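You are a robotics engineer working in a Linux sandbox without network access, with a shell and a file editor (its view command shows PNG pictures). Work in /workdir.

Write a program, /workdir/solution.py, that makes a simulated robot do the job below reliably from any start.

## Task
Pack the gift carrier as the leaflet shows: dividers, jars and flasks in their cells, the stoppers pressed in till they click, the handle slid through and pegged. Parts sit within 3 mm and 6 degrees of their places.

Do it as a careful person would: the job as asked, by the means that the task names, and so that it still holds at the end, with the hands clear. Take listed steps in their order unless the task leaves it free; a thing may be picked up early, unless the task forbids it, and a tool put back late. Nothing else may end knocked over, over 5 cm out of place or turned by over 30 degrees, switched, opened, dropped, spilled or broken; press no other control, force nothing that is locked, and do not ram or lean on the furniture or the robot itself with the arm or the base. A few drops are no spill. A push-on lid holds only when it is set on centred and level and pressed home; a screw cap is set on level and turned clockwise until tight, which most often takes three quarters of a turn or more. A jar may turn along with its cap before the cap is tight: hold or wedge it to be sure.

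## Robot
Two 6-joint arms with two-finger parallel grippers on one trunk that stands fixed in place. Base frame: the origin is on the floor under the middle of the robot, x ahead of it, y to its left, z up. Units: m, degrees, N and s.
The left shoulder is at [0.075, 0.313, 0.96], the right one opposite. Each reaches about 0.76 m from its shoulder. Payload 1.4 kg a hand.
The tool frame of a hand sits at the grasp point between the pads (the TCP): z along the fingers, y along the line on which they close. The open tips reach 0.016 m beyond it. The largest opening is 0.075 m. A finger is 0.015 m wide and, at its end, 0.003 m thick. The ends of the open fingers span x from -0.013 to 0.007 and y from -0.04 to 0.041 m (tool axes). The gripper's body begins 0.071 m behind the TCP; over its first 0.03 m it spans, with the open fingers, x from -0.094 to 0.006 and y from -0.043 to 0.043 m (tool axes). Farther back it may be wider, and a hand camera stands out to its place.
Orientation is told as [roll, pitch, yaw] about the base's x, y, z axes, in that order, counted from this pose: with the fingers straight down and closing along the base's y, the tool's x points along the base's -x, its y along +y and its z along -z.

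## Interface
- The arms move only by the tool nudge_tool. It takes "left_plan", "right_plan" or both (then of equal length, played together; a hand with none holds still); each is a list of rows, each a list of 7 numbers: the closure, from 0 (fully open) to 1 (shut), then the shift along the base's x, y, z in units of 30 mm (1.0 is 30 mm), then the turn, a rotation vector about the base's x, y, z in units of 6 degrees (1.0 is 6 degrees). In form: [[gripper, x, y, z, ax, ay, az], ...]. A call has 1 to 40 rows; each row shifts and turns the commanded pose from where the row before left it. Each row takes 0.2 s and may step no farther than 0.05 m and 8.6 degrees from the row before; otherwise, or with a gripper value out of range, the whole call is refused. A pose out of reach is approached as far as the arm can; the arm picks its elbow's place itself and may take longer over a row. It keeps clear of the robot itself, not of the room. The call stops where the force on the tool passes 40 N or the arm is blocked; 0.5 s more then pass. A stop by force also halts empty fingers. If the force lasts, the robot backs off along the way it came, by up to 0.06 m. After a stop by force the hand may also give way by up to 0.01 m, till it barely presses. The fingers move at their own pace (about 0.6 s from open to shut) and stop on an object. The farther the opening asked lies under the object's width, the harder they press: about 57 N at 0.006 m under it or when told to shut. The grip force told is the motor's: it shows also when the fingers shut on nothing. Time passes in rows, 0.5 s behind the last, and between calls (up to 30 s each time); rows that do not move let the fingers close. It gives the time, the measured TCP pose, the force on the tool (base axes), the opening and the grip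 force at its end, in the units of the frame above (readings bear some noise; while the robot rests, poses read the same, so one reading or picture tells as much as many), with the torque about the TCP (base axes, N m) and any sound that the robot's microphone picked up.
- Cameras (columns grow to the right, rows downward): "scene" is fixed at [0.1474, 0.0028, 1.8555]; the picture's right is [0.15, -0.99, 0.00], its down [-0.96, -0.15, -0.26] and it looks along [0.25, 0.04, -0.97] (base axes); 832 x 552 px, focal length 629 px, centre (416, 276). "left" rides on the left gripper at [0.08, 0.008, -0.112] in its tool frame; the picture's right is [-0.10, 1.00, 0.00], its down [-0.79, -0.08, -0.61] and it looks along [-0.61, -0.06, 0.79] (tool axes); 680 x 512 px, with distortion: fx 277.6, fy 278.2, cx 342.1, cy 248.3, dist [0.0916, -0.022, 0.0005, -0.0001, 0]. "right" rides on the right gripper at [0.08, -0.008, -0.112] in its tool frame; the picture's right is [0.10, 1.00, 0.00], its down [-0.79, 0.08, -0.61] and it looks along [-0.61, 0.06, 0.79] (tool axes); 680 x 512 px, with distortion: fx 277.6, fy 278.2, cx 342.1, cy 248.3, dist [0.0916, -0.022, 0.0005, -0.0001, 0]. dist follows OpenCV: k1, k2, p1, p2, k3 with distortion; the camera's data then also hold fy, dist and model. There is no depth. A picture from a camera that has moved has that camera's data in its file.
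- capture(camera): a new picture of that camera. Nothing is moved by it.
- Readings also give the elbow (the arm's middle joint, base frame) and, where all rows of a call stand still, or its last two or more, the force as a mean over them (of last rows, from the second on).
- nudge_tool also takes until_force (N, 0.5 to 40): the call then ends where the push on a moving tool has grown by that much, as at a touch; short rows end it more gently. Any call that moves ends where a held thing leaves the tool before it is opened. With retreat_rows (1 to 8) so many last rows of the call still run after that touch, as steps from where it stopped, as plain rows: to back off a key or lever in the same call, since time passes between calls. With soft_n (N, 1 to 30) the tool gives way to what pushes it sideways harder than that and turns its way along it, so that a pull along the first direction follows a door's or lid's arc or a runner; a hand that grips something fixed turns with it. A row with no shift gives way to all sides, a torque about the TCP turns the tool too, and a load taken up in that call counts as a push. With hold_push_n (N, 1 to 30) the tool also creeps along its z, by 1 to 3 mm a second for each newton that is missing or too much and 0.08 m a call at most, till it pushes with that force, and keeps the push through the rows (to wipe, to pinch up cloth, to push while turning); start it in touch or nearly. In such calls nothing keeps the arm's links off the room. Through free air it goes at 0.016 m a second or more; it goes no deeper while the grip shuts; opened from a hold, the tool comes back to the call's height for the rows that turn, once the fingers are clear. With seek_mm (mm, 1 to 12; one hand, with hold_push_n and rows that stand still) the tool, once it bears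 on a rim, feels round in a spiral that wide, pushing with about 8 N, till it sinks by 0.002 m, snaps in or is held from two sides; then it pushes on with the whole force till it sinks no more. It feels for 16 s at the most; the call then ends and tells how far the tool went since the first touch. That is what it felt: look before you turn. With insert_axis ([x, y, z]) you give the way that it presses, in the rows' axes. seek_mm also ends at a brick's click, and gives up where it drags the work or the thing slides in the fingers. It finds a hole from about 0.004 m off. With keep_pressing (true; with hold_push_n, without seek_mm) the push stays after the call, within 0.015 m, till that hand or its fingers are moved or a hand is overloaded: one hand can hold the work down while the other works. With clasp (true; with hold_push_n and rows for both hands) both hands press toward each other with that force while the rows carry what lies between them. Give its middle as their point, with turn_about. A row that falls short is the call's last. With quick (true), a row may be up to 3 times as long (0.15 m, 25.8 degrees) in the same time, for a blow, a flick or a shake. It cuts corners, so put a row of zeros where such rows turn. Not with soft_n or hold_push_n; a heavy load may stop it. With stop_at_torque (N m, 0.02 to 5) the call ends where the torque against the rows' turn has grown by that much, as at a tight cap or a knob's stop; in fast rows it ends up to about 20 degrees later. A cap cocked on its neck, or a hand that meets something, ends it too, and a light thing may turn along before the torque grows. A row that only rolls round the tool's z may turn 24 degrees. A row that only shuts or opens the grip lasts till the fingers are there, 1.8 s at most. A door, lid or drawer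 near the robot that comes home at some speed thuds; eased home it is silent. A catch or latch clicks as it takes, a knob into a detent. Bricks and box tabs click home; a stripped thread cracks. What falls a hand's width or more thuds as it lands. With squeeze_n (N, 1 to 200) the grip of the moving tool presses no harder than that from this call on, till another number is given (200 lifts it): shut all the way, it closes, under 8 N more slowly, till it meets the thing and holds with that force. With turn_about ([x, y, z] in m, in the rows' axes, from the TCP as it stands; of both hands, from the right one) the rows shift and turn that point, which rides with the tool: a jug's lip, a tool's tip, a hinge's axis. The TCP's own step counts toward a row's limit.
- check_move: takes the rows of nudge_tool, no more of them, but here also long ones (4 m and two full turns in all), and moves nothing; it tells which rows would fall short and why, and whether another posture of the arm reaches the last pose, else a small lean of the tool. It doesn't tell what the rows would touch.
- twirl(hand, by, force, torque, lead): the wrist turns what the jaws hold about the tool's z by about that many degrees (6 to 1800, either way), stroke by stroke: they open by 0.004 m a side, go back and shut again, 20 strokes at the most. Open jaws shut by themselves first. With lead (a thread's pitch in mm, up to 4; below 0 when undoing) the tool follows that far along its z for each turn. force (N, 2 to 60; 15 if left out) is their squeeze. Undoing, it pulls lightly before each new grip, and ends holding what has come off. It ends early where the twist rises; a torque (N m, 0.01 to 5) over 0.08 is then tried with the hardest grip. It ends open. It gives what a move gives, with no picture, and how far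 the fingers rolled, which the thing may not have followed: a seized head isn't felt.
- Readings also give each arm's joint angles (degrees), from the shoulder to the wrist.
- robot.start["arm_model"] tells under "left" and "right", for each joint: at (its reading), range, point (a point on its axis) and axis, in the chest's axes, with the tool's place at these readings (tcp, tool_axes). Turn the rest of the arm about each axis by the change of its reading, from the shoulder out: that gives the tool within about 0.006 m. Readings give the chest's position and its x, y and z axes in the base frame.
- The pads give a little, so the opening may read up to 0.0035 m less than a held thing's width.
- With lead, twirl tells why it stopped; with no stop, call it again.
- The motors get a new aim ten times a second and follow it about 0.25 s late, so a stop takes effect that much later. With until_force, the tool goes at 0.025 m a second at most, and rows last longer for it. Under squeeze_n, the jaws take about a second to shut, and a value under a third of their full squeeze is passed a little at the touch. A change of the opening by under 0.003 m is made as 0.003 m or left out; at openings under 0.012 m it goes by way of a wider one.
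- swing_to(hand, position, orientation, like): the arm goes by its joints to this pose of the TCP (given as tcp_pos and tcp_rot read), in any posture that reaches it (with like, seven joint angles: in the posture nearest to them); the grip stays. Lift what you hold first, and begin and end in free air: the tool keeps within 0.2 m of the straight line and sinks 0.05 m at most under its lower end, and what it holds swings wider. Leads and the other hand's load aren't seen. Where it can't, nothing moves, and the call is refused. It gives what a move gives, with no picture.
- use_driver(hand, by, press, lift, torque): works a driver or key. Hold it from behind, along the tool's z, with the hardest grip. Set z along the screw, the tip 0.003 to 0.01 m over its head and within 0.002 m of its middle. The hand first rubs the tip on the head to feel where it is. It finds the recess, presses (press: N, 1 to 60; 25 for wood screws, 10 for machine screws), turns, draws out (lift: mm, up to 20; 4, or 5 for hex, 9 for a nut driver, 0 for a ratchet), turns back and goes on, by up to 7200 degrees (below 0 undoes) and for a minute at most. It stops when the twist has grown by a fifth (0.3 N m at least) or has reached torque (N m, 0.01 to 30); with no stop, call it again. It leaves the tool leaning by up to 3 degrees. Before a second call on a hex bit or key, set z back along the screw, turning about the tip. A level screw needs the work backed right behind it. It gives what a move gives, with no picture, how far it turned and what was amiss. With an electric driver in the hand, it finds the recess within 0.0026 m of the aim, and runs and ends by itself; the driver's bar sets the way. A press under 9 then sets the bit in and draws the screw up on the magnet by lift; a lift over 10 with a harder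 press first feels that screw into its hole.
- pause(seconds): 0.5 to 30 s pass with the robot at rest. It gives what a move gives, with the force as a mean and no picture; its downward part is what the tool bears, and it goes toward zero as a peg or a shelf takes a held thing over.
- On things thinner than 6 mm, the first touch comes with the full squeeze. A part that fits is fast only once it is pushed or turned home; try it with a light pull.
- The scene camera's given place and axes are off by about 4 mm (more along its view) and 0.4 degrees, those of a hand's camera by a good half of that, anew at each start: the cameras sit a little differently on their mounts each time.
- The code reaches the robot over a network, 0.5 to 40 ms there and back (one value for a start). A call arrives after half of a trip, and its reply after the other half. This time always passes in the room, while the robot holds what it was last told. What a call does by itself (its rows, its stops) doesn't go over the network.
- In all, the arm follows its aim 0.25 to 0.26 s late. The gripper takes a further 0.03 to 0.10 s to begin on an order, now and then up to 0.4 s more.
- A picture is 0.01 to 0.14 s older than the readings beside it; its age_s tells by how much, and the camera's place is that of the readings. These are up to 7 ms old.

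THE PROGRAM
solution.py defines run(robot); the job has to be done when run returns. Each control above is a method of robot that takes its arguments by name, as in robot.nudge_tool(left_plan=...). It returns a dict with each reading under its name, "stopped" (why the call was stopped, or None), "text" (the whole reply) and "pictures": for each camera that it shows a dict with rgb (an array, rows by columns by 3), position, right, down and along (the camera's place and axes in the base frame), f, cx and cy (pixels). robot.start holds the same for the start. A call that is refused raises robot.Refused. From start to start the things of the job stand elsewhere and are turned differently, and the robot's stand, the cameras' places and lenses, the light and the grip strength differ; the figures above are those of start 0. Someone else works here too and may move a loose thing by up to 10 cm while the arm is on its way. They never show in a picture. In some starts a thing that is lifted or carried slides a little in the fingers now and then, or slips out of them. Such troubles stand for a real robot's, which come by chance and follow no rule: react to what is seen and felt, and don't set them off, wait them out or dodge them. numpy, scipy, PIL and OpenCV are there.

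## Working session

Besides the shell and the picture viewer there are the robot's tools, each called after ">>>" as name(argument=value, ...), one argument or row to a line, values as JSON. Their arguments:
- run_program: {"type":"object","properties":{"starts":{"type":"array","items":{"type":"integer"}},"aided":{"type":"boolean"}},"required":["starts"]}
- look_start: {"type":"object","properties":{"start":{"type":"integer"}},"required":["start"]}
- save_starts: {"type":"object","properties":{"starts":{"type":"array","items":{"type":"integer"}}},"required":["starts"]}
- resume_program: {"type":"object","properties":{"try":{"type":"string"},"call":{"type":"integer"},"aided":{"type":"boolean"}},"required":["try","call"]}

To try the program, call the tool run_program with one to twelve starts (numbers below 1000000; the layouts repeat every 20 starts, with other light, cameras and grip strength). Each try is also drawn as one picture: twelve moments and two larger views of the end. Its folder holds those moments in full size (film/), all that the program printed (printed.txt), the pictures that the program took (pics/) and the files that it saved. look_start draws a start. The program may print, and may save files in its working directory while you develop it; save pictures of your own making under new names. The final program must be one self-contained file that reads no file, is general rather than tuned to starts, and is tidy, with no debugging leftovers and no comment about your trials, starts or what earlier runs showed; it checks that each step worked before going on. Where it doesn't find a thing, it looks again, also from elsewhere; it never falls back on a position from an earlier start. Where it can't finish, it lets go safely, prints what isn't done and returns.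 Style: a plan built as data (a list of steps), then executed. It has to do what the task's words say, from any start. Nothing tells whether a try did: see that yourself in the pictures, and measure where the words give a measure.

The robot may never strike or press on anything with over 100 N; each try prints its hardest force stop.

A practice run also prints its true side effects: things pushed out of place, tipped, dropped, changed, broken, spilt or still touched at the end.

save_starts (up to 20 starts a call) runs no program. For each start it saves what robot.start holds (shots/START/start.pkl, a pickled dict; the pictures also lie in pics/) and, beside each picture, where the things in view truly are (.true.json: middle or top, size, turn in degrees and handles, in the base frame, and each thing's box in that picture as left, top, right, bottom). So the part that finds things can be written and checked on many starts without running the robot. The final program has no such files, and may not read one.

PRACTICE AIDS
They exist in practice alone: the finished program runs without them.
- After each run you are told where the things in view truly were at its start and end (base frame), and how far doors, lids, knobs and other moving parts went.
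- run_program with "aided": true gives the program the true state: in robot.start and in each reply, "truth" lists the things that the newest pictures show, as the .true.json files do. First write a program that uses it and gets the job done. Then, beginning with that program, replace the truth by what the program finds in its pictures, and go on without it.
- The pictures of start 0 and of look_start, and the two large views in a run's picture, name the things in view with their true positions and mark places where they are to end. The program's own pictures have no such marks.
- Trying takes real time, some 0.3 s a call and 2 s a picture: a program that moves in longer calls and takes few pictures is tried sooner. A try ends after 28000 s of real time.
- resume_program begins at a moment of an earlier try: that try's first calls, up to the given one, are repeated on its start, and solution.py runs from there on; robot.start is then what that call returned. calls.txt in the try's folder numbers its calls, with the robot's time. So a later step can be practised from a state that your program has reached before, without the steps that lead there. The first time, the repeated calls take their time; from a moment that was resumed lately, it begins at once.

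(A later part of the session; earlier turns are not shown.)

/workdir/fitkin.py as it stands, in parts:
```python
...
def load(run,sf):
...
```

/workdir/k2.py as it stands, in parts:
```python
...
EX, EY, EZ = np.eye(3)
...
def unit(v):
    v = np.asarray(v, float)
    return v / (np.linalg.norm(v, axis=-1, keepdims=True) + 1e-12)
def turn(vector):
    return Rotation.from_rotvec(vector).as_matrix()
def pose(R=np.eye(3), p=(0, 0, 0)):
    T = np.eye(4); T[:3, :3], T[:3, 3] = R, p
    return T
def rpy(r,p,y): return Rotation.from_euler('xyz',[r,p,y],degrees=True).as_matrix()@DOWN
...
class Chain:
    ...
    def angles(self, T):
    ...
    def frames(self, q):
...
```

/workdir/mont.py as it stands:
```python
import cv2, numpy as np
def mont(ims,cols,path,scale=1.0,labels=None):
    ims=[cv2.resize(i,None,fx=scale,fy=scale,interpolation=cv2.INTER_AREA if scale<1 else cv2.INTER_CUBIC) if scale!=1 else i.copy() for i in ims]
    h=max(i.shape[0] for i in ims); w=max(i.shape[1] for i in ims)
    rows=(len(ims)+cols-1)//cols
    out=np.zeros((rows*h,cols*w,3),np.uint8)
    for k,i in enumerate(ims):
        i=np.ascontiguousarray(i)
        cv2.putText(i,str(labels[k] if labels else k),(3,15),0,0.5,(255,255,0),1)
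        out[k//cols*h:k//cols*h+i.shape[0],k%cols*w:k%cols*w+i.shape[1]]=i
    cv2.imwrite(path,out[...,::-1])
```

```bash
cd /workdir; cat > lib.py <<'E'
import numpy as np, pickle, time
from k2 import *
np.set_printoptions(precision=2,suppress=True,linewidth=200)
MOUNT={h:pose(Rotation.from_euler('xyz',[-37.73,0,90+5.6*s],degrees=True).as_matrix(),[0.0797,0.0078*s,-0.112]) for h,s in(('left',1),('right',-1))}
def diff(A,B): return np.r_[A[:3,3]-B[:3,3],Rotation.from_matrix(A[:3,:3]@B[:3,:3].T).as_rotvec()]
def shift(T,d): return pose(turn(d[3:])@T[:3,:3],T[:3,3]+d[:3])
U=np.array([1000]*3+[57.3]*3)
class Bot:
    def __init__(s,robot):
        s.r=robot; s.last=robot.start; s.log=[]
        s.ch={h:Chain(robot.start,h) for h in('left','right')}
        s.cmd={h:s.read(h) for h in s.ch}
        s.g={'left':0,'right':0}
    def read(s,h): return pose(rpy(*s.last[h+'_tcp_rot']),s.last[h+'_tcp_pos'])
    def ok(s,h,T,m=0.04):
        c=s.ch[h]; q=c.angles(T); return bool(((q>c.low+m)&(q<c.high-m)).all() and q[2]>0.2)
    def rows(s,h,rows,quiet=False,**k):
        for i in range(0,len(rows),40):
            s.last=s.r.nudge_tool(**{h+'_plan':[[float(s.g[h]),*map(float,r[:3]/0.03),*map(float,np.degrees(r[3:])/6)] for r in rows[i:i+40]]},**k)
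        for r in rows: s.cmd[h]=shift(s.cmd[h],r)
        extra=[l for l in s.last['text'].split('\n') if not l.startswith(('time','left_','right_','chest','left joints','right joints'))]
        if not quiet or extra: print(h,'t',s.last['time'],'p',s.last[h+'_tcp_pos'],'err',diff(s.read(h),s.cmd[h])*U,'F',s.last[h+'_ft_force'],s.last[h+'_opening'],s.last[h+'_finger_force'],s.last['stopped'],extra)
        if s.last['stopped'] or any('reach' in e for e in extra): s.cmd[h]=s.read(h)
    def move(s,h,T,g=None,joint=True,step=0.04,still=0,**k):
        if g is not None: s.g[h]=g
        c=s.ch[h]
        if joint:
            a,b=c.angles(s.cmd[h]),c.angles(T); P=[c.frames(a+(b-a)*t)[0] for t in np.linspace(0,1,21)]
            n=int(max(1,np.ceil(20*max(max(np.linalg.norm(diff(x,y)[:3])/step,np.linalg.norm(diff(x,y)[3:])/0.14) for x,y in zip(P,P[1:])))))
            P=[c.frames(a+(b-a)*t)[0] for t in np.linspace(0,1,n+1)]; rows=[diff(y,x) for x,y in zip(P,P[1:])]
        else:
            d=diff(T,s.cmd[h]); n=int(max(1,np.ceil(max(np.linalg.norm(d[:3])/step,np.linalg.norm(d[3:])/0.14)))); rows=[d/n]*n
        s.rows(h,rows+[np.zeros(6)]*still,**k)
    def snap(s,cam,tag=''):
        r=s.r.capture(camera=cam); p=r['pictures'][cam]
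        s.log.append(dict(cam=cam,tag=tag,pic=p,read={k:v for k,v in s.last.items() if k not in('pictures','text')},truth=r.get('truth')))
        return p
    def save(s):
        pickle.dump(dict(start=s.r.start,log=s.log),open('log.pkl','wb'))
    def look(s,h,target,dist,rng,zmin,xmax=0.62,elev=(25,90),tries=5000,avoid=None):
        for _ in range(tries):
            az=rng.uniform(-np.pi,np.pi); el=np.radians(rng.uniform(*elev)); d=-np.array([np.cos(az)*np.cos(el),np.sin(az)*np.cos(el),np.sin(el)])
            ray=MOUNT[h][:3,:3]@unit([rng.uniform(-.2,.2),-0.48,1])
            R=turn(d*rng.uniform(-np.pi,np.pi))@Rotation.align_vectors([d],[ray])[0].as_matrix()
            T=pose(R,np.array(target)-d*dist-R@MOUNT[h][:3,3])
            pts=np.array([[0,.04,.016],[0,-.04,.016],[-.094,.07,-.071],[-.094,-.07,-.071],[.1,0,-.1],[0,.07,-.071],[0,-.07,-.071],[-.044,0,-.2]])@R.T+T[:3,3]
            if s.ok(h,T,0.08) and (pts[:,2]>zmin(pts)).all() and pts[:,0].max()<xmax and pts[:,0].min()>0.2: return T
E
cat > solution.py <<'E'
import sys; sys.path.insert(0,'/workdir')
from lib import *
def run(robot):
    b=Bot(robot); rng=np.random.default_rng(2)
    TT=robot.start['truth']; get=lambda n:[np.array(t['centre']) for t in TT if n in t['name']]
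    car=get('gift carrier')[0]
    def zmin(p):
        z=np.full(len(p),0.80)
        z[(p[:,1]>car[1]+0.1)&(p[:,0]>0.34)]=0.91
        z[(p[:,1]<car[1]-0.1)&(p[:,0]>0.40)]=0.85
        z[(abs(p[:,1]-car[1])<0.16)&(abs(p[:,0]-car[0])<0.09)]=0.955
        return z
    park={h:pose(rpy(0,-10,0),[0.27,0.47*s,1.03]) for h,s in(('left',1),('right',-1))}
    def up(h):
        T=b.cmd[h].copy(); q=b.ch[h].angles(T); 
        while b.ch[h].frames(q)[0][2,3]<1.04: q[1]-=0.02
        b.move(h,b.ch[h].frames(q)[0],quiet=True)
    def go(h,T):
        up(h); q=b.ch[h].angles(T)
        while b.ch[h].frames(q)[0][2,3]<1.04: q[1]-=0.02
        b.move(h,b.ch[h].frames(q)[0],quiet=True); b.move(h,T,still=2,quiet=True)
    for h in park: b.move(h,park[h])
    b.snap('scene')
    plan={'right':[(car-[0,0,.05],.29,6),(car+[-.02,-.1,.06],.19,3),(get('long')[0],.2,4),(get('short')[1],.19,3),(get('carrier handle')[0]+[0,-.1,0],.17,3),(get('carrier handle')[0]+[0,.1,0],.2,2),(get('peg')[0],.16,3),(get('peg')[1],.16,3)],
          'left':[(car-[0,0,.05],.29,6),(car+[0,.1,.06],.19,3),(get('brandy')[0]+[0,0,.04],.19,3),(get('brandy')[2]+[0,0,.04],.19,3),(get('plum')[0]+[0,0,.03],.2,3),(get('ajvar')[0]+[0,0,.03],.2,3)]+[(p,.16,2) for p in get('stopper')]}
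    for h in plan:
        for tg,dist,n in plan[h]:
            for i in range(n):
                T=b.look(h,tg,dist,rng,zmin,xmax=0.60)
                if T is None: print('no view',tg); continue
                go(h,T); b.snap(h)
        go(h,park[h])
    # one hand seen by the other
    go('right',pose(turn(EZ*1.57)@rpy(0,-55,0),[0.33,-0.16,1.10]))
    for g,yaw,p in((0,0,-20),(1,0,-20),(0,-60,-20),(1,-60,-20),(0,-120,-15),(1,-120,-15),(0,50,-15),(1,50,-15)):
        T=pose(turn(-EY*np.radians(25))@rpy(0,0,yaw),[0.36,0.08,1.02])
        if b.ok('left',T): b.move('left',T,g=g,still=4); b.snap('right','grip'); b.snap('left','grip')
    go('right',park['right']); b.snap('scene')
    b.save()
    # settling
    h='left'; b.g[h]=0
    for k in range(6):
        T=pose(rpy(0,-15,rng.uniform(-60,40)),[rng.uniform(.33,.45),rng.uniform(.1,.35),rng.uniform(.98,1.02)])
        print('target',k); b.move(h,T,quiet=True)
        for i in range(7):
            e=diff(T,b.read(h)); print('   ',e*U,b.last[h+'_ft_force']); b.rows(h,[e*(1.0 if k%2 else 0.6)],quiet=True)
E
```

```text
(no output)
```

>>> run_program(
  starts=[16],
  aided=true,
)

```text
start 16: the program ran to its end; ended at 415 s after 300 calls; force stops 0; side effects: none; picture: runs/004_start16/film.png
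truly, at the start (base frame, m): gift carrier middle [0.437, 0.033, 0.846], turned -102.0 degrees; long card divider middle [0.547, -0.256, 0.798], turned -94.0 degrees; carrier handle middle [0.397, -0.246, 0.787], turned -94.0 degrees; small ajvar jar middle [0.418, 0.282, 0.818], turned -90.0 degrees; brandy flask middle [0.518, 0.458, 0.827], turned -90.0 degrees; small plum butter jar middle [0.437, 0.49, 0.818], turned -55.0 degrees; brandy flask middle [0.518, 0.37, 0.827], turned -90.0 degrees; small apricot jar middle [0.399, 0.379, 0.818], turned -177.0 degrees; brandy flask middle [0.518, 0.282, 0.827], turned -90.0 degrees; short card divider middle [0.497, -0.253, 0.798], turned -94.0 degrees; handle peg middle [0.358, -0.338, 0.777], turned -35.0 degrees; short card divider middle [0.449, -0.25, 0.798], turned -94.0 degrees; handle peg middle [0.419, -0.331, 0.777], turned -2.0 degrees; flask stopper middle [0.299, 0.451, 0.783], turned 55.0 degrees; flask stopper middle [0.333, 0.37, 0.784], turned -90.0 degrees; flask stopper middle [0.333, 0.282, 0.784], turned -90.0 degrees
truly, at the end (base frame, m): gift carrier middle [0.437, 0.033, 0.846], turned -102.0 degrees; long card divider middle [0.547, -0.256, 0.798], turned -94.0 degrees; carrier handle middle [0.397, -0.246, 0.787], turned -94.0 degrees; small ajvar jar middle [0.418, 0.282, 0.818], turned -90.0 degrees; brandy flask middle [0.518, 0.458, 0.827], turned -90.0 degrees; small plum butter jar middle [0.437, 0.49, 0.818], turned -55.0 degrees; brandy flask middle [0.518, 0.37, 0.827], turned -90.0 degrees; small apricot jar middle [0.399, 0.379, 0.818], turned -177.0 degrees; brandy flask middle [0.518, 0.282, 0.827], turned -90.0 degrees; short card divider middle [0.497, -0.253,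 0.798], turned -94.0 degrees; handle peg middle [0.358, -0.338, 0.777], turned -35.0 degrees; short card divider middle [0.449, -0.25, 0.798], turned -94.0 degrees; handle peg middle [0.419, -0.331, 0.777], turned -2.0 degrees; flask stopper middle [0.299, 0.451, 0.783], turned 55.0 degrees; flask stopper middle [0.333, 0.37, 0.784], turned -90.0 degrees; flask stopper middle [0.333, 0.282, 0.784], turned -90.0 degrees
.15 -2.26] [3.6, 0.6, 1.9]
    [-0.96 -1.05  1.48 -0.15  0.12  0.7 ] [2.7, -0.9, 0.0]
    [-0.26  0.15  1.18  0.    0.    1.05] [1.7, 0.1, -0.8]
    [-0.36  0.05 -1.52 -0.09  0.2   0.9 ] [-4.7, -0.4, -2.8]
    [ 0.14 -0.05 -1.52  0.06  0.08  0.35] [-0.1, 0.7, 0.7]
    [ 0.74  0.05 -1.02  0.01 -0.14  0.37] [2.1, 0.6, 2.1]
    [ 2.64  0.55  0.58 -0.02 -0.49 -0.08] [4.3, 0.9, 1.8]
target 1
    [-1.58  1.42  0.74  0.06  0.53  1.97] [-4.8, -0.7, -3.0]
    [ 0.22 -0.48  0.54  0.06  0.12 -1.16] [0.5, 0.0, 0.3]
    [ 0.92 -0.38 -1.16  0.12 -0.07 -1.16] [-6.0, -0.3, -3.1]
    [-0.48 -0.98  0.14 -0.1  -0.34 -0.14] [-5.3, -0.4, -2.1]
    [ 0.02  0.42  0.14 -0.1  -0.34  0.06] [3.0, -0.1, 2.2]
    [ 2.22 -0.08  1.34 -0.14 -0.56  0.14] [5.1, 0.2, 3.0]
    [ 1.42 -0.98  0.64 -0.16 -0.15 -0.04] [0.3, -0.5, -2.6]
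target 2
    [ 3.33 -1.89  2.49 -0.18 -1.39 -2.03] [2.7, 0.1, 0.8]
    [-1.07 -1.29  1.09 -0.36  0.33  0.49] [3.4, 2.1, 2.0]
    [-1.67  0.11  0.79 -0.17  0.32  0.85] [-2.9, 0.4, -2.3]
    [-1.67  0.51  0.59 -0.17  0.32  0.85] [2.8, 0.1, 0.2]
    [-1.57 -0.39 -1.91 -0.06  0.41  0.57] [-2.6, -1.0, -1.8]
    [-0.17 -0.19 -0.41  0.1   0.09 -0.08] [3.5, 0.6, 1.5]
    [-0.17 -0.09 -0.31  0.1  -0.01 -0.28] [3.7, -1.1, 1.8]
target 3
    [-5.11  0.42  0.34  0.32  0.14  0.69] [3.4, -0.3, 1.4]
    [ 1.49 -0.68  0.54  0.02  0.1   0.01] [2.7, 0.1, 0.6]
    [ 1.49 -0.48  0.54  0.02  0.1   0.01] [0.9, 1.0, -1.3]
    [ 0.49  0.92 -0.46 -0.02 -0.1   0.01] [-3.7, 1.1, -2.6]
    [ 0.39  0.52 -0.66 -0.02 -0.1  -0.09] [-1.3, -0.1, -0.8]
    [ 1.09  0.02  0.14 -0.25 -0.26 -0.24] [2.9, 0.6, 1.5]
    [ 1.59 -0.88  0.84 -0.27 -0.36 -0.34] [2.3, 0.3, 1.1]
target 4
    [-1.46 -2.47  0.92 -0.48  0.38 -0.98] [-4.0, 1.4, -3.1]
    [-0.56 -1.17  0.52 -0.1   0.16 -0.18] [0.6, 0.8, -1.3]
    [-0.16  0.53 -0.38 -0.08 -0.05  0.28] [-1.3, 1.3, -2.2]
    [-0.46 -0.17 -0.38  0.14 -0.03  0.2 ] [1.0, -0.5, 1.2]
    [ 0.54  0.83  0.52  0.24 -0.19  0.45] [2.9, -0.4, 1.6]
    [ 1.14  0.93  1.02  0.15 -0.25  0.45] [2.8, -1.1, 0.2]
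    [ 1.24  0.13  0.12  0.1  -0.16  0.23] [4.7, 0.1, 1.7]
target 5
    [ 1.87 -0.36 -0.37  0.31 -0.59  2.36] [-3.9, 2.3, -1.7]
    [-1.43  0.04  0.23 -0.11  0.19 -1.44] [-5.1, 2.9, -3.0]
    [-1.03 -0.76  0.63 -0.3   0.18 -1.29] [3.0, -1.6, 1.1]
    [ 0.07 -1.06  1.73 -0.29 -0.02 -0.39] [5.7, -2.6, 2.2]
    [-0.03  0.24  0.83 -0.1   0.09  0.06] [-1.3, 0.2, -2.4]
    [-0.03  0.34  0.73 -0.1   0.09  0.06] [0.6, 0.4, -2.0]
    [-1.33  0.34 -1.37  0.27  0.32  0.07] [-0.6, 0.3, -2.2]
```

```bash
cd /workdir; cut -c1-250 runs/004*/printed.txt | head -30;  python3 - <<'E'
import pickle
from mont import *
L=pickle.load(open('runs/004_start16/log.pkl','rb'))['log']
print(len(L))
mont([l['pic']['rgb'][::-1,::-1][200:] for l in L[1:] if l['cam']!='scene' and not l['tag']],7,'v/a.png',0.4,[i for i,l in enumerate(L) if l['cam']!='scene' and not l['tag']])
mont([l['pic']['rgb'][::-1,::-1] for l in L if l['cam']=='right' and l['tag']],3,'v/b.png',0.9,[i for i,l in enumerate(L) if l['cam']=='right' and l['tag']])
E
```

```text
left t 1.0 p [0.266, 0.4719, 1.0267] err [-4.    1.9  -3.3   0.3   1.1  -0.55] F [0.0, 0.2, -1.8] 0.0751 0.0 None []
right t 3.9 p [0.2685, -0.4692, 1.0271] err [-1.5   0.8  -2.9   0.11  0.9  -1.58] F [2.3, -0.8, 0.6] 0.0751 0.0 None []
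no view [0.33 0.37 0.78]
left t 348.6 p [0.3556, 0.0781, 1.0179] err [-4.4  -1.9  -2.1   0.18  0.4  -0.62] F [1.0, -0.8, 2.3] 0.0751 0.0 None []
left t 350.9 p [0.3556, 0.0783, 1.0169] err [-4.4  -1.7  -3.1   0.09  0.3  -0.56] F [2.3, -2.5, 2.6] 0.0 43.7 None []
left t 353.9 p [0.3592, 0.0776, 1.0199] err [-0.8  -2.4  -0.1  -1.02 -0.22  0.52] F [-1.8, 2.8, -1.5] 0.0748 0.1 None []
left t 355.9 p [0.36, 0.0785, 1.0195] err [ 0.   -1.5  -0.5  -0.62  0.1   0.29] F [-3.7, 4.7, -2.5] 0.0 43.6 None []
left t 358.8 p [0.3574, 0.0812, 1.018] err [-2.6   1.2  -2.    0.05  0.96  0.31] F [0.9, -0.3, 0.0] 0.0745 0.0 None []
left t 360.8 p [0.3589, 0.0804, 1.0195] err [-1.1   0.4  -0.5  -0.22  0.22  0.24] F [-0.1, 1.3, -0.9] 0.0 44.1 None []
left t 366.5 p [0.3594, 0.0812, 1.0168] err [-0.6   1.2  -3.2   0.73  0.23 -0.37] F [-1.1, 0.9, -2.6] 0.0751 0.1 None []
left t 368.5 p [0.3595, 0.0812, 1.0176] err [-0.5   1.2  -2.4   0.61  0.08 -0.22] F [2.7, -3.7, 1.1] 0.0 43.2 None []
target 0
    [-1.56 -0.65  1.38 -0.37  0.15 -2.26] [3.6, 0.6, 1.9]
    [-0.96 -1.05  1.48 -0.15  0.12  0.7 ] [2.7, -0.9, 0.0]
    [-0.26  0.15  1.18  0.    0.    1.05] [1.7, 0.1, -0.8]
    [-0.36  0.05 -1.52 -0.09  0.2   0.9 ] [-4.7, -0.4, -2.8]
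    [ 0.14 -0.05 -1.52  0.06  0.08  0.35] [-0.1, 0.7, 0.7]
    [ 0.74  0.05 -1.02  0.01 -0.14  0.37] [2.1, 0.6, 2.1]
    [ 2.64  0.55  0.58 -0.02 -0.49 -0.08] [4.3, 0.9, 1.8]
target 1
    [-1.58  1.42  0.74  0.06  0.53  1.97] [-4.8, -0.7, -3.0]
    [ 0.22 -0.48  0.54  0.06  0.12 -1.16] [0.5, 0.0, 0.3]
    [ 0.92 -0.38 -1.16  0.12 -0.07 -1.16] [-6.0, -0.3, -3.1]
    [-0.48 -0.98  0.14 -0.1  -0.34 -0.14] [-5.3, -0.4, -2.1]
    [ 0.02  0.42  0.14 -0.1  -0.34  0.06] [3.0, -0.1, 2.2]
    [ 2.22 -0.08  1.34 -0.14 -0.56  0.14] [5.1, 0.2, 3.0]
    [ 1.42 -0.98  0.64 -0.16 -0.15 -0.04] [0.3, -0.5, -2.6]
target 2
    [ 3.33 -1.89  2.49 -0.18 -1.39 -2.03] [2.7, 0.1, 0.8]
    [-1.07 -1.29  1.09 -0.36  0.33  0.49] [3.4, 2.1, 2.0]
71
```

View /workdir/v/a.png

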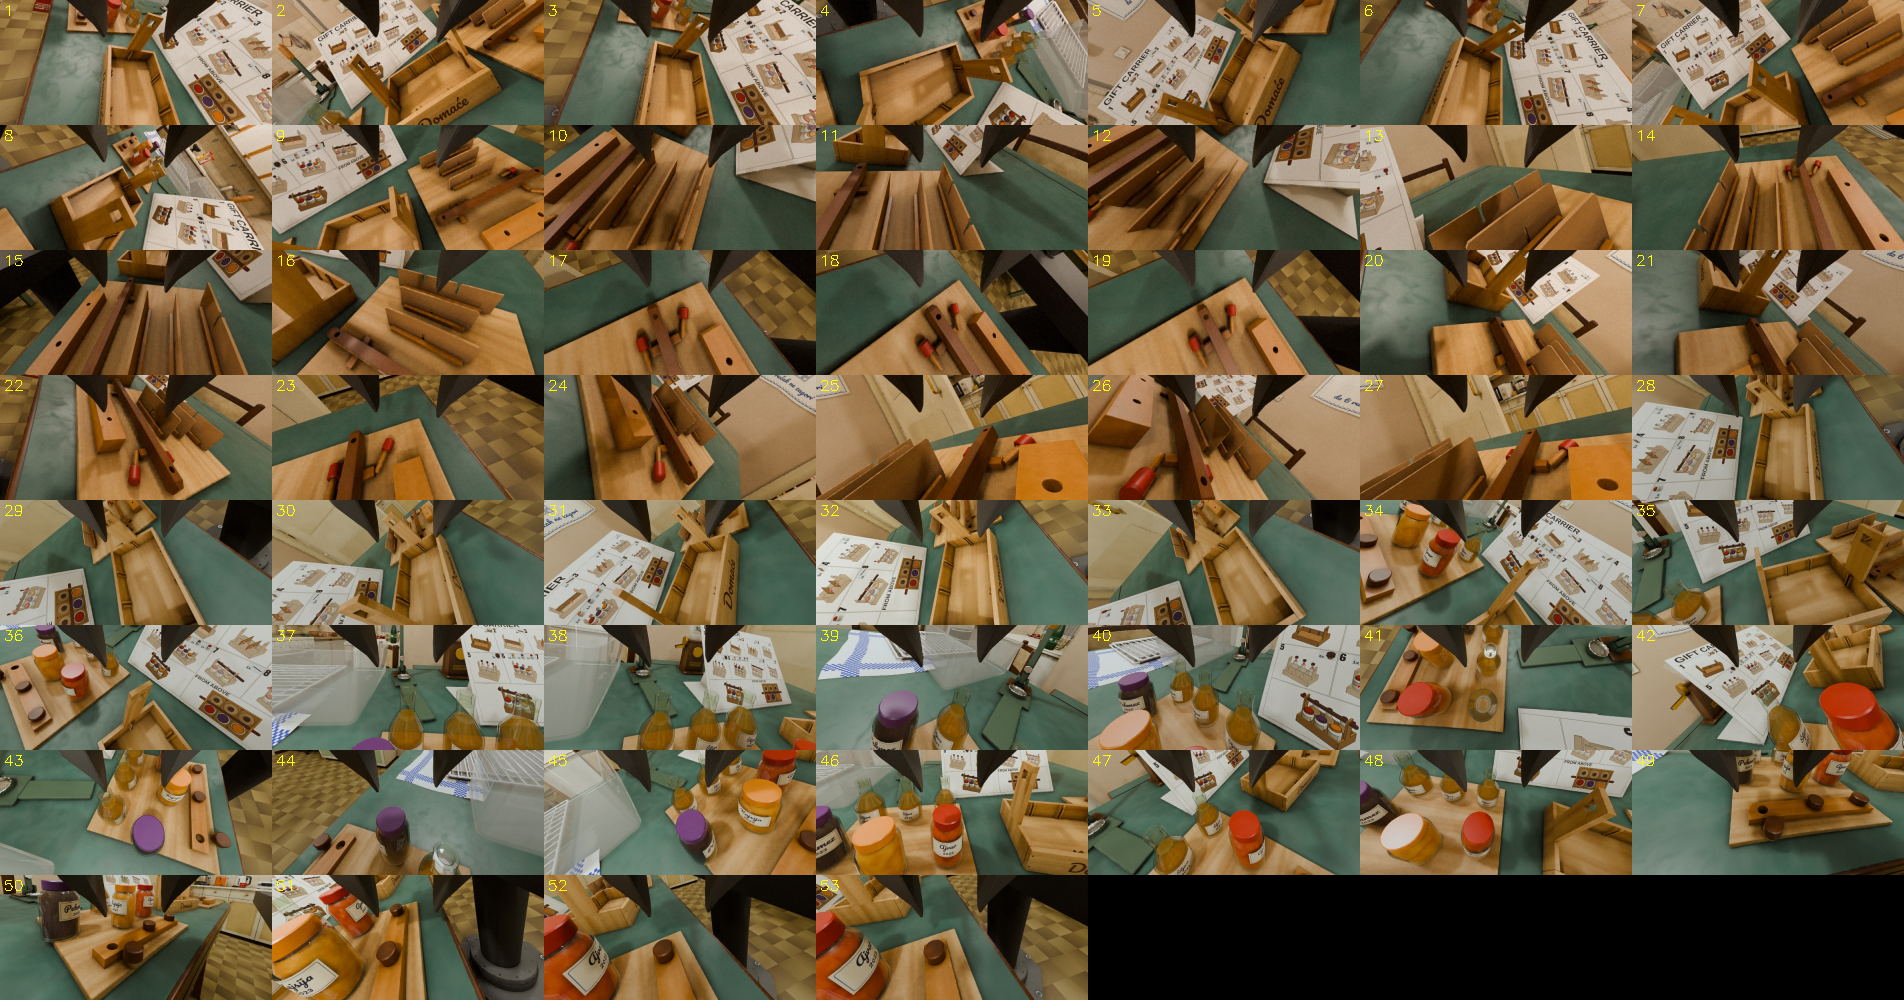

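View /workdir/v/b.png

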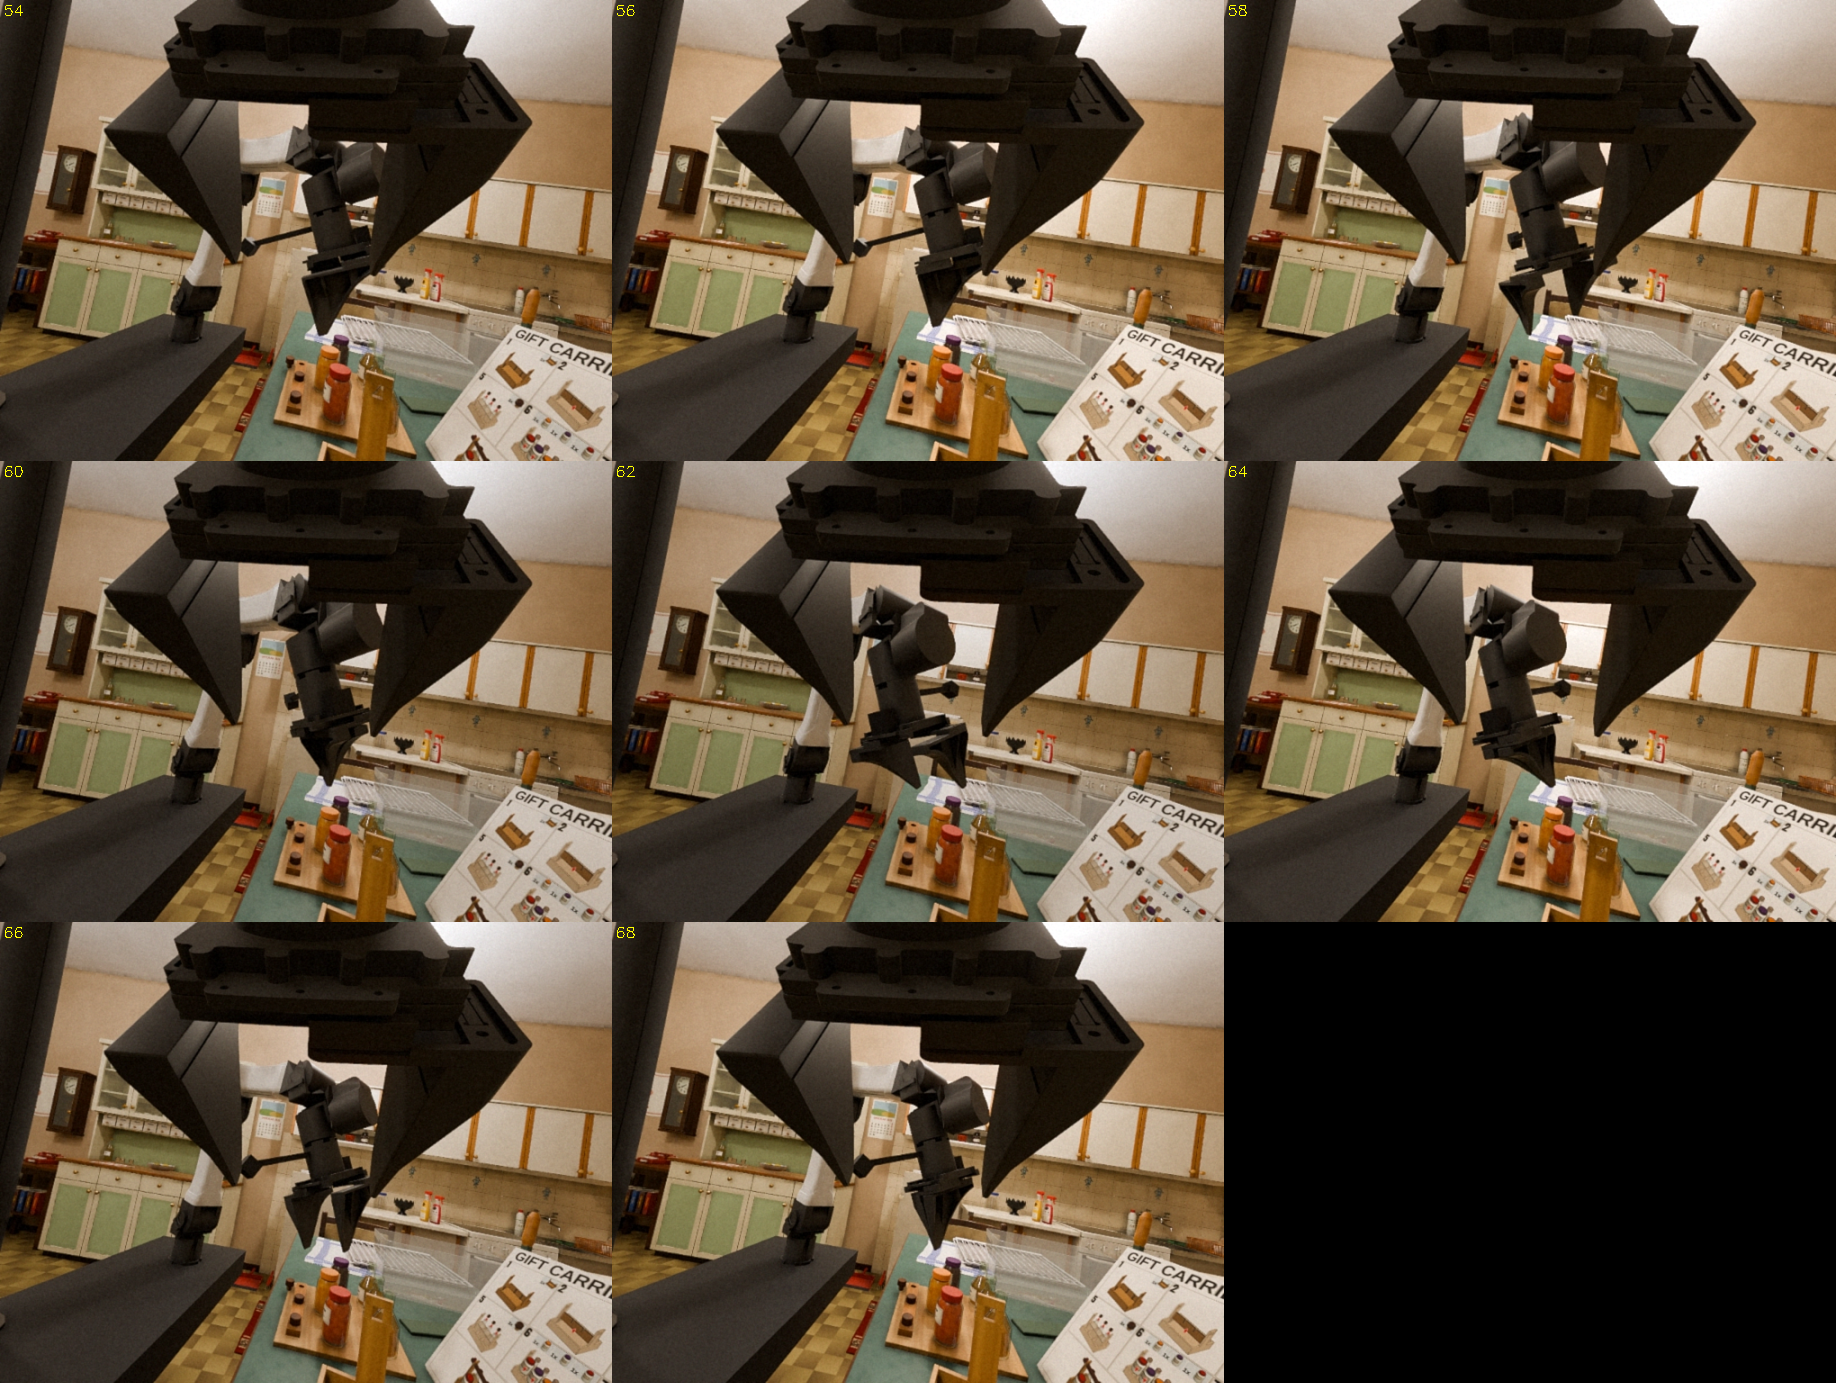

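```bash
cd /workdir; ls
```

```text
__pycache__
fitkin.py
k2.py
kin.py
lib.py
mont.py
pics
runs
sfm.py
sfm0.pkl
sfm16.pkl
shots
solution.py
src
start0
v
```

```bash
cd /workdir; cat > src/a_base.py <<'E'
"""Packs the gift carrier as its leaflet shows.

The arms read their poses some degrees off, so the program first calibrates them from their own
cameras. It then finds every part by matching its outline in several pictures, and works through
PLAN. Lengths are in metres and angles in radians; poses are 4x4 matrices in the base frame.
"""
import itertools

import cv2
import numpy as np
from scipy import sparse
from scipy.spatial.transform import Rotation

MM = 0.001
DEG = np.pi / 180
EX, EY, EZ = np.eye(3)
DOWN = np.diag([-1.0, 1.0, -1.0])
SIDES = {"left": 1, "right": -1}
TABLE = 0.760
BOARD = 0.770


class Trouble(Exception):
    """An action did not work out; the step that it belongs to may be tried again."""


# ---------------------------------------------------------------- geometry

def norm(v):
    return np.linalg.norm(v, axis=-1)


def unit(v):
    v = np.asarray(v, float)
    return v / (norm(v)[..., None] + 1e-12)


def wrap(angle):
    return (angle + np.pi) % (2 * np.pi) - np.pi


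def turn(vector):
    return Rotation.from_rotvec(vector).as_matrix()


def pose(R=np.eye(3), p=(0, 0, 0)):
    R, p = np.asarray(R, float), np.asarray(p, float)
    T = np.zeros(np.broadcast_shapes(R.shape[:-2], p.shape[:-1]) + (4, 4))
    T[..., :3, :3], T[..., :3, 3], T[..., 3, 3] = R, p, 1
    return T


def inverse(T):
    R = np.swapaxes(T[..., :3, :3], -1, -2)
    return pose(R, -(R @ T[..., :3, 3:])[..., 0])


def carry(T, points):
    """The points of a body that has pose T, or each of a stack of poses."""
    return points @ np.swapaxes(T[..., :3, :3], -1, -2) + T[..., None, :3, 3]


def moved(T, shift):
    return pose(T[..., :3, :3], T[..., :3, 3] + shift)


def step_to(A, B):
    """The shift and the turn, in base axes, that lead from pose A to pose B."""
    spin = Rotation.from_matrix(B[..., :3, :3] @ np.swapaxes(A[..., :3, :3], -1, -2))
    return np.concatenate([B[..., :3, 3] - A[..., :3, 3], spin.as_rotvec()], -1)


def stepped(T, step):
    return pose(turn(step[..., 3:]) @ T[..., :3, :3], T[..., :3, 3] + step[..., :3])


def angle_between(a, b):
    return np.arccos(np.clip(np.sum(unit(a) * unit(b), -1), -1, 1))


def heading(v):
    return np.arctan2(v[..., 1], v[..., 0])


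def squared_up(R):
    U, _, V = np.linalg.svd(R)
    return U @ V


E
cat > src/b_chain.py <<'E'
# ---------------------------------------------------------------- kinematics

class Chain:
    """Kinematics of one arm, with the errors of its readings.

    Its six angles are the yaw, three pitches, the wrist's swing and the tool's roll. `errors` holds
    the joints' offsets (6), their sag under the arm's weight (6) and the camera's seat (6).
    """

    def __init__(self, start, side):
        model = start["arm_model"][side]
        chest = np.array(start["chest axes"]).T
        real = [0, 1, 3, 4, 5, 6]
        points = np.array(model["point"])[real] @ chest.T + start["chest position"]
        axes = unit(np.array(model["axis"])[real] @ chest.T)
        tool = pose(squared_up(chest @ np.array(model["tool_axes"]).T), chest @ model["tcp"] + start["chest position"])
        wrist = points[4] + axes[4] * ((points[5] - points[4]) @ axes[4])
        self.base = np.array([points[0, 0], points[0, 1], points[1, 2]])
        self.links = norm(np.diff([self.base, *points[1:4], wrist], axis=0))
        self.wrist = carry(inverse(tool), wrist[None])[0]
        here = self.angles(tool)
        sign = np.sign(np.sum(self.frames(here)[2] * axes, axis=1))
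        travel = (np.array(model["range"]) - np.array(model["at"])[:, None])[real] * DEG
        ends = here[:, None] + sign[:, None] * travel
        self.low, self.high = ends.min(axis=1), ends.max(axis=1)
        self.low[2] = 8 * DEG
        look = Rotation.from_euler("xyz", [-37.73, 0, 90 + 5.6 * SIDES[side]], degrees=True)
        self.given_mount = pose(look.as_matrix(), [0.0797, 0.0078 * SIDES[side], -0.112])
        self.errors = np.zeros(18)

    def angles(self, T):
        """Joint angles for a tool pose, or for a stack of them; NaN where the arm is too short."""
        R = T[..., :3, :3]
        w = T[..., :3, 3] + R @ self.wrist - self.base
        yaw = heading(w)
        out = np.stack([np.cos(yaw), np.sin(yaw), 0 * yaw], -1)
        z = R[..., 2]
        dip = np.arctan2(-z[..., 2], np.sum(z * out, -1))
        swing = np.arcsin(np.clip(np.sum(z * np.cross(EZ, out), -1), -1, 1))
        across = np.sin(dip)[..., None] * out + np.cos(dip)[..., None] * EZ
        roll = np.arctan2(np.sum(across * R[..., 1], -1), -np.sum(across * R[..., 0], -1))
        l0, l1, l2, l3 = self.links
        r = norm(w[..., :2]) - l0 - l3 * np.cos(dip)
        h = -w[..., 2] - l3 * np.sin(dip)
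        with np.errstate(invalid="ignore"):
            elbow = np.arccos((r * r + h * h - l1 * l1 - l2 * l2) / (2 * l1 * l2))
        shoulder = np.arctan2(h, r) - np.arctan2(l2 * np.sin(elbow), l1 + l2 * np.cos(elbow))
        return np.stack([yaw, shoulder, elbow, wrap(dip - shoulder - elbow), swing, roll], -1)

    def frames(self, q):
        """The tool's pose, and a point and the axis of each joint."""
        cos, sin = np.cos(q)[..., None], np.sin(q)[..., None]
        out = cos[..., 0, :] * EX + sin[..., 0, :] * EY
        side = np.cross(EZ, out)
        points, dip = [self.base + 0 * out], 0 * q[..., :1]
        for k, length in enumerate(self.links):
            dip = dip + (q[..., k:k + 1] if k else 0)
            ahead = np.cos(dip) * out - np.sin(dip) * EZ
            points.append(points[-1] + length * ahead)
        across = np.sin(dip) * out + np.cos(dip) * EZ
        z = cos[..., 4, :] * ahead + sin[..., 4, :] * side
        y = cos[..., 4, :] * side - sin[..., 4, :] * ahead
        R = np.stack([sin[..., 5, :] * y - cos[..., 5, :] * across, sin[..., 5, :] * across + cos[..., 5, :] * y, z], -1)
        axes = np.stack([EZ + 0 * out, side, side, side, across, z], -2)
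        return pose(R, points[-1] - R @ self.wrist), np.stack(points + points[-1:], -2), axes

    def tool(self, q):
        return self.frames(q)[0]

    def weight(self, q):
        """The torque of the arm's own weight on each joint."""
        tool, points, axes = self.frames(q)
        p = np.moveaxis(points, -2, 0)
        middles = [(p[1] + p[2]) / 2, (p[2] + p[3]) / 2, p[3], p[4], p[4] + 0.06 * tool[..., :3, 2]]
        torque = np.zeros(q.shape)
        for link, (middle, mass) in enumerate(zip(middles, (1.5, 1.0, 0.5, 0.4, 0.7))):
            about = np.sum(np.cross(middle[..., None, :] - points, -9.81 * mass * EZ) * axes, -1)
            torque[..., :link + 2] += about[..., :link + 2]
        return torque

    def slip(self, q):
        """How far the joints truly lie from their readings."""
        return self.errors[:6] + self.errors[6:12] * self.weight(q)

    def true_angles(self, read):
        q = self.angles(read)
        return q + self.slip(q)

    def as_read(self, q):
        """The tool pose that is read when the joints truly stand at q."""
        return self.tool(q - self.slip(q - self.errors[:6]))

    def slack(self, q):
        """How far the joints are from their ends; negative out of reach."""
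        q = q - self.errors[:6]
        return np.nan_to_num(np.minimum(q - self.low, self.high - q).min(axis=-1), nan=-1)

    @property
    def mount(self):
        return stepped(self.given_mount, self.errors[12:])

    def camera(self, read):
        return self.tool(self.true_angles(read)) @ self.mount


E
cat > build.sh <<'E'
#!/bin/bash
cd /workdir; cat src/[a-z]_*.py > sol.py
E
chmod +x build.sh
python3 - <<'E'
import pickle,cv2,numpy as np
from mont import *
L=pickle.load(open('runs/004_start16/log.pkl','rb'))['log']
g=lambda im:(255*(im/255.)**0.5).astype(np.uint8)
mont([g(L[i]['pic']['rgb'][150:512,80:640]) for i in(55,57)],1,'v/a.png',2.6)
ims=[]
for i in range(20):
    d=pickle.load(open(f'shots/{i}/start.pkl','rb')); ims.append(g(d['pictures']['left']['rgb'][185:245,240:450]))
mont(ims,4,'v/b.png',2)
E
```

```text
(no output)
```

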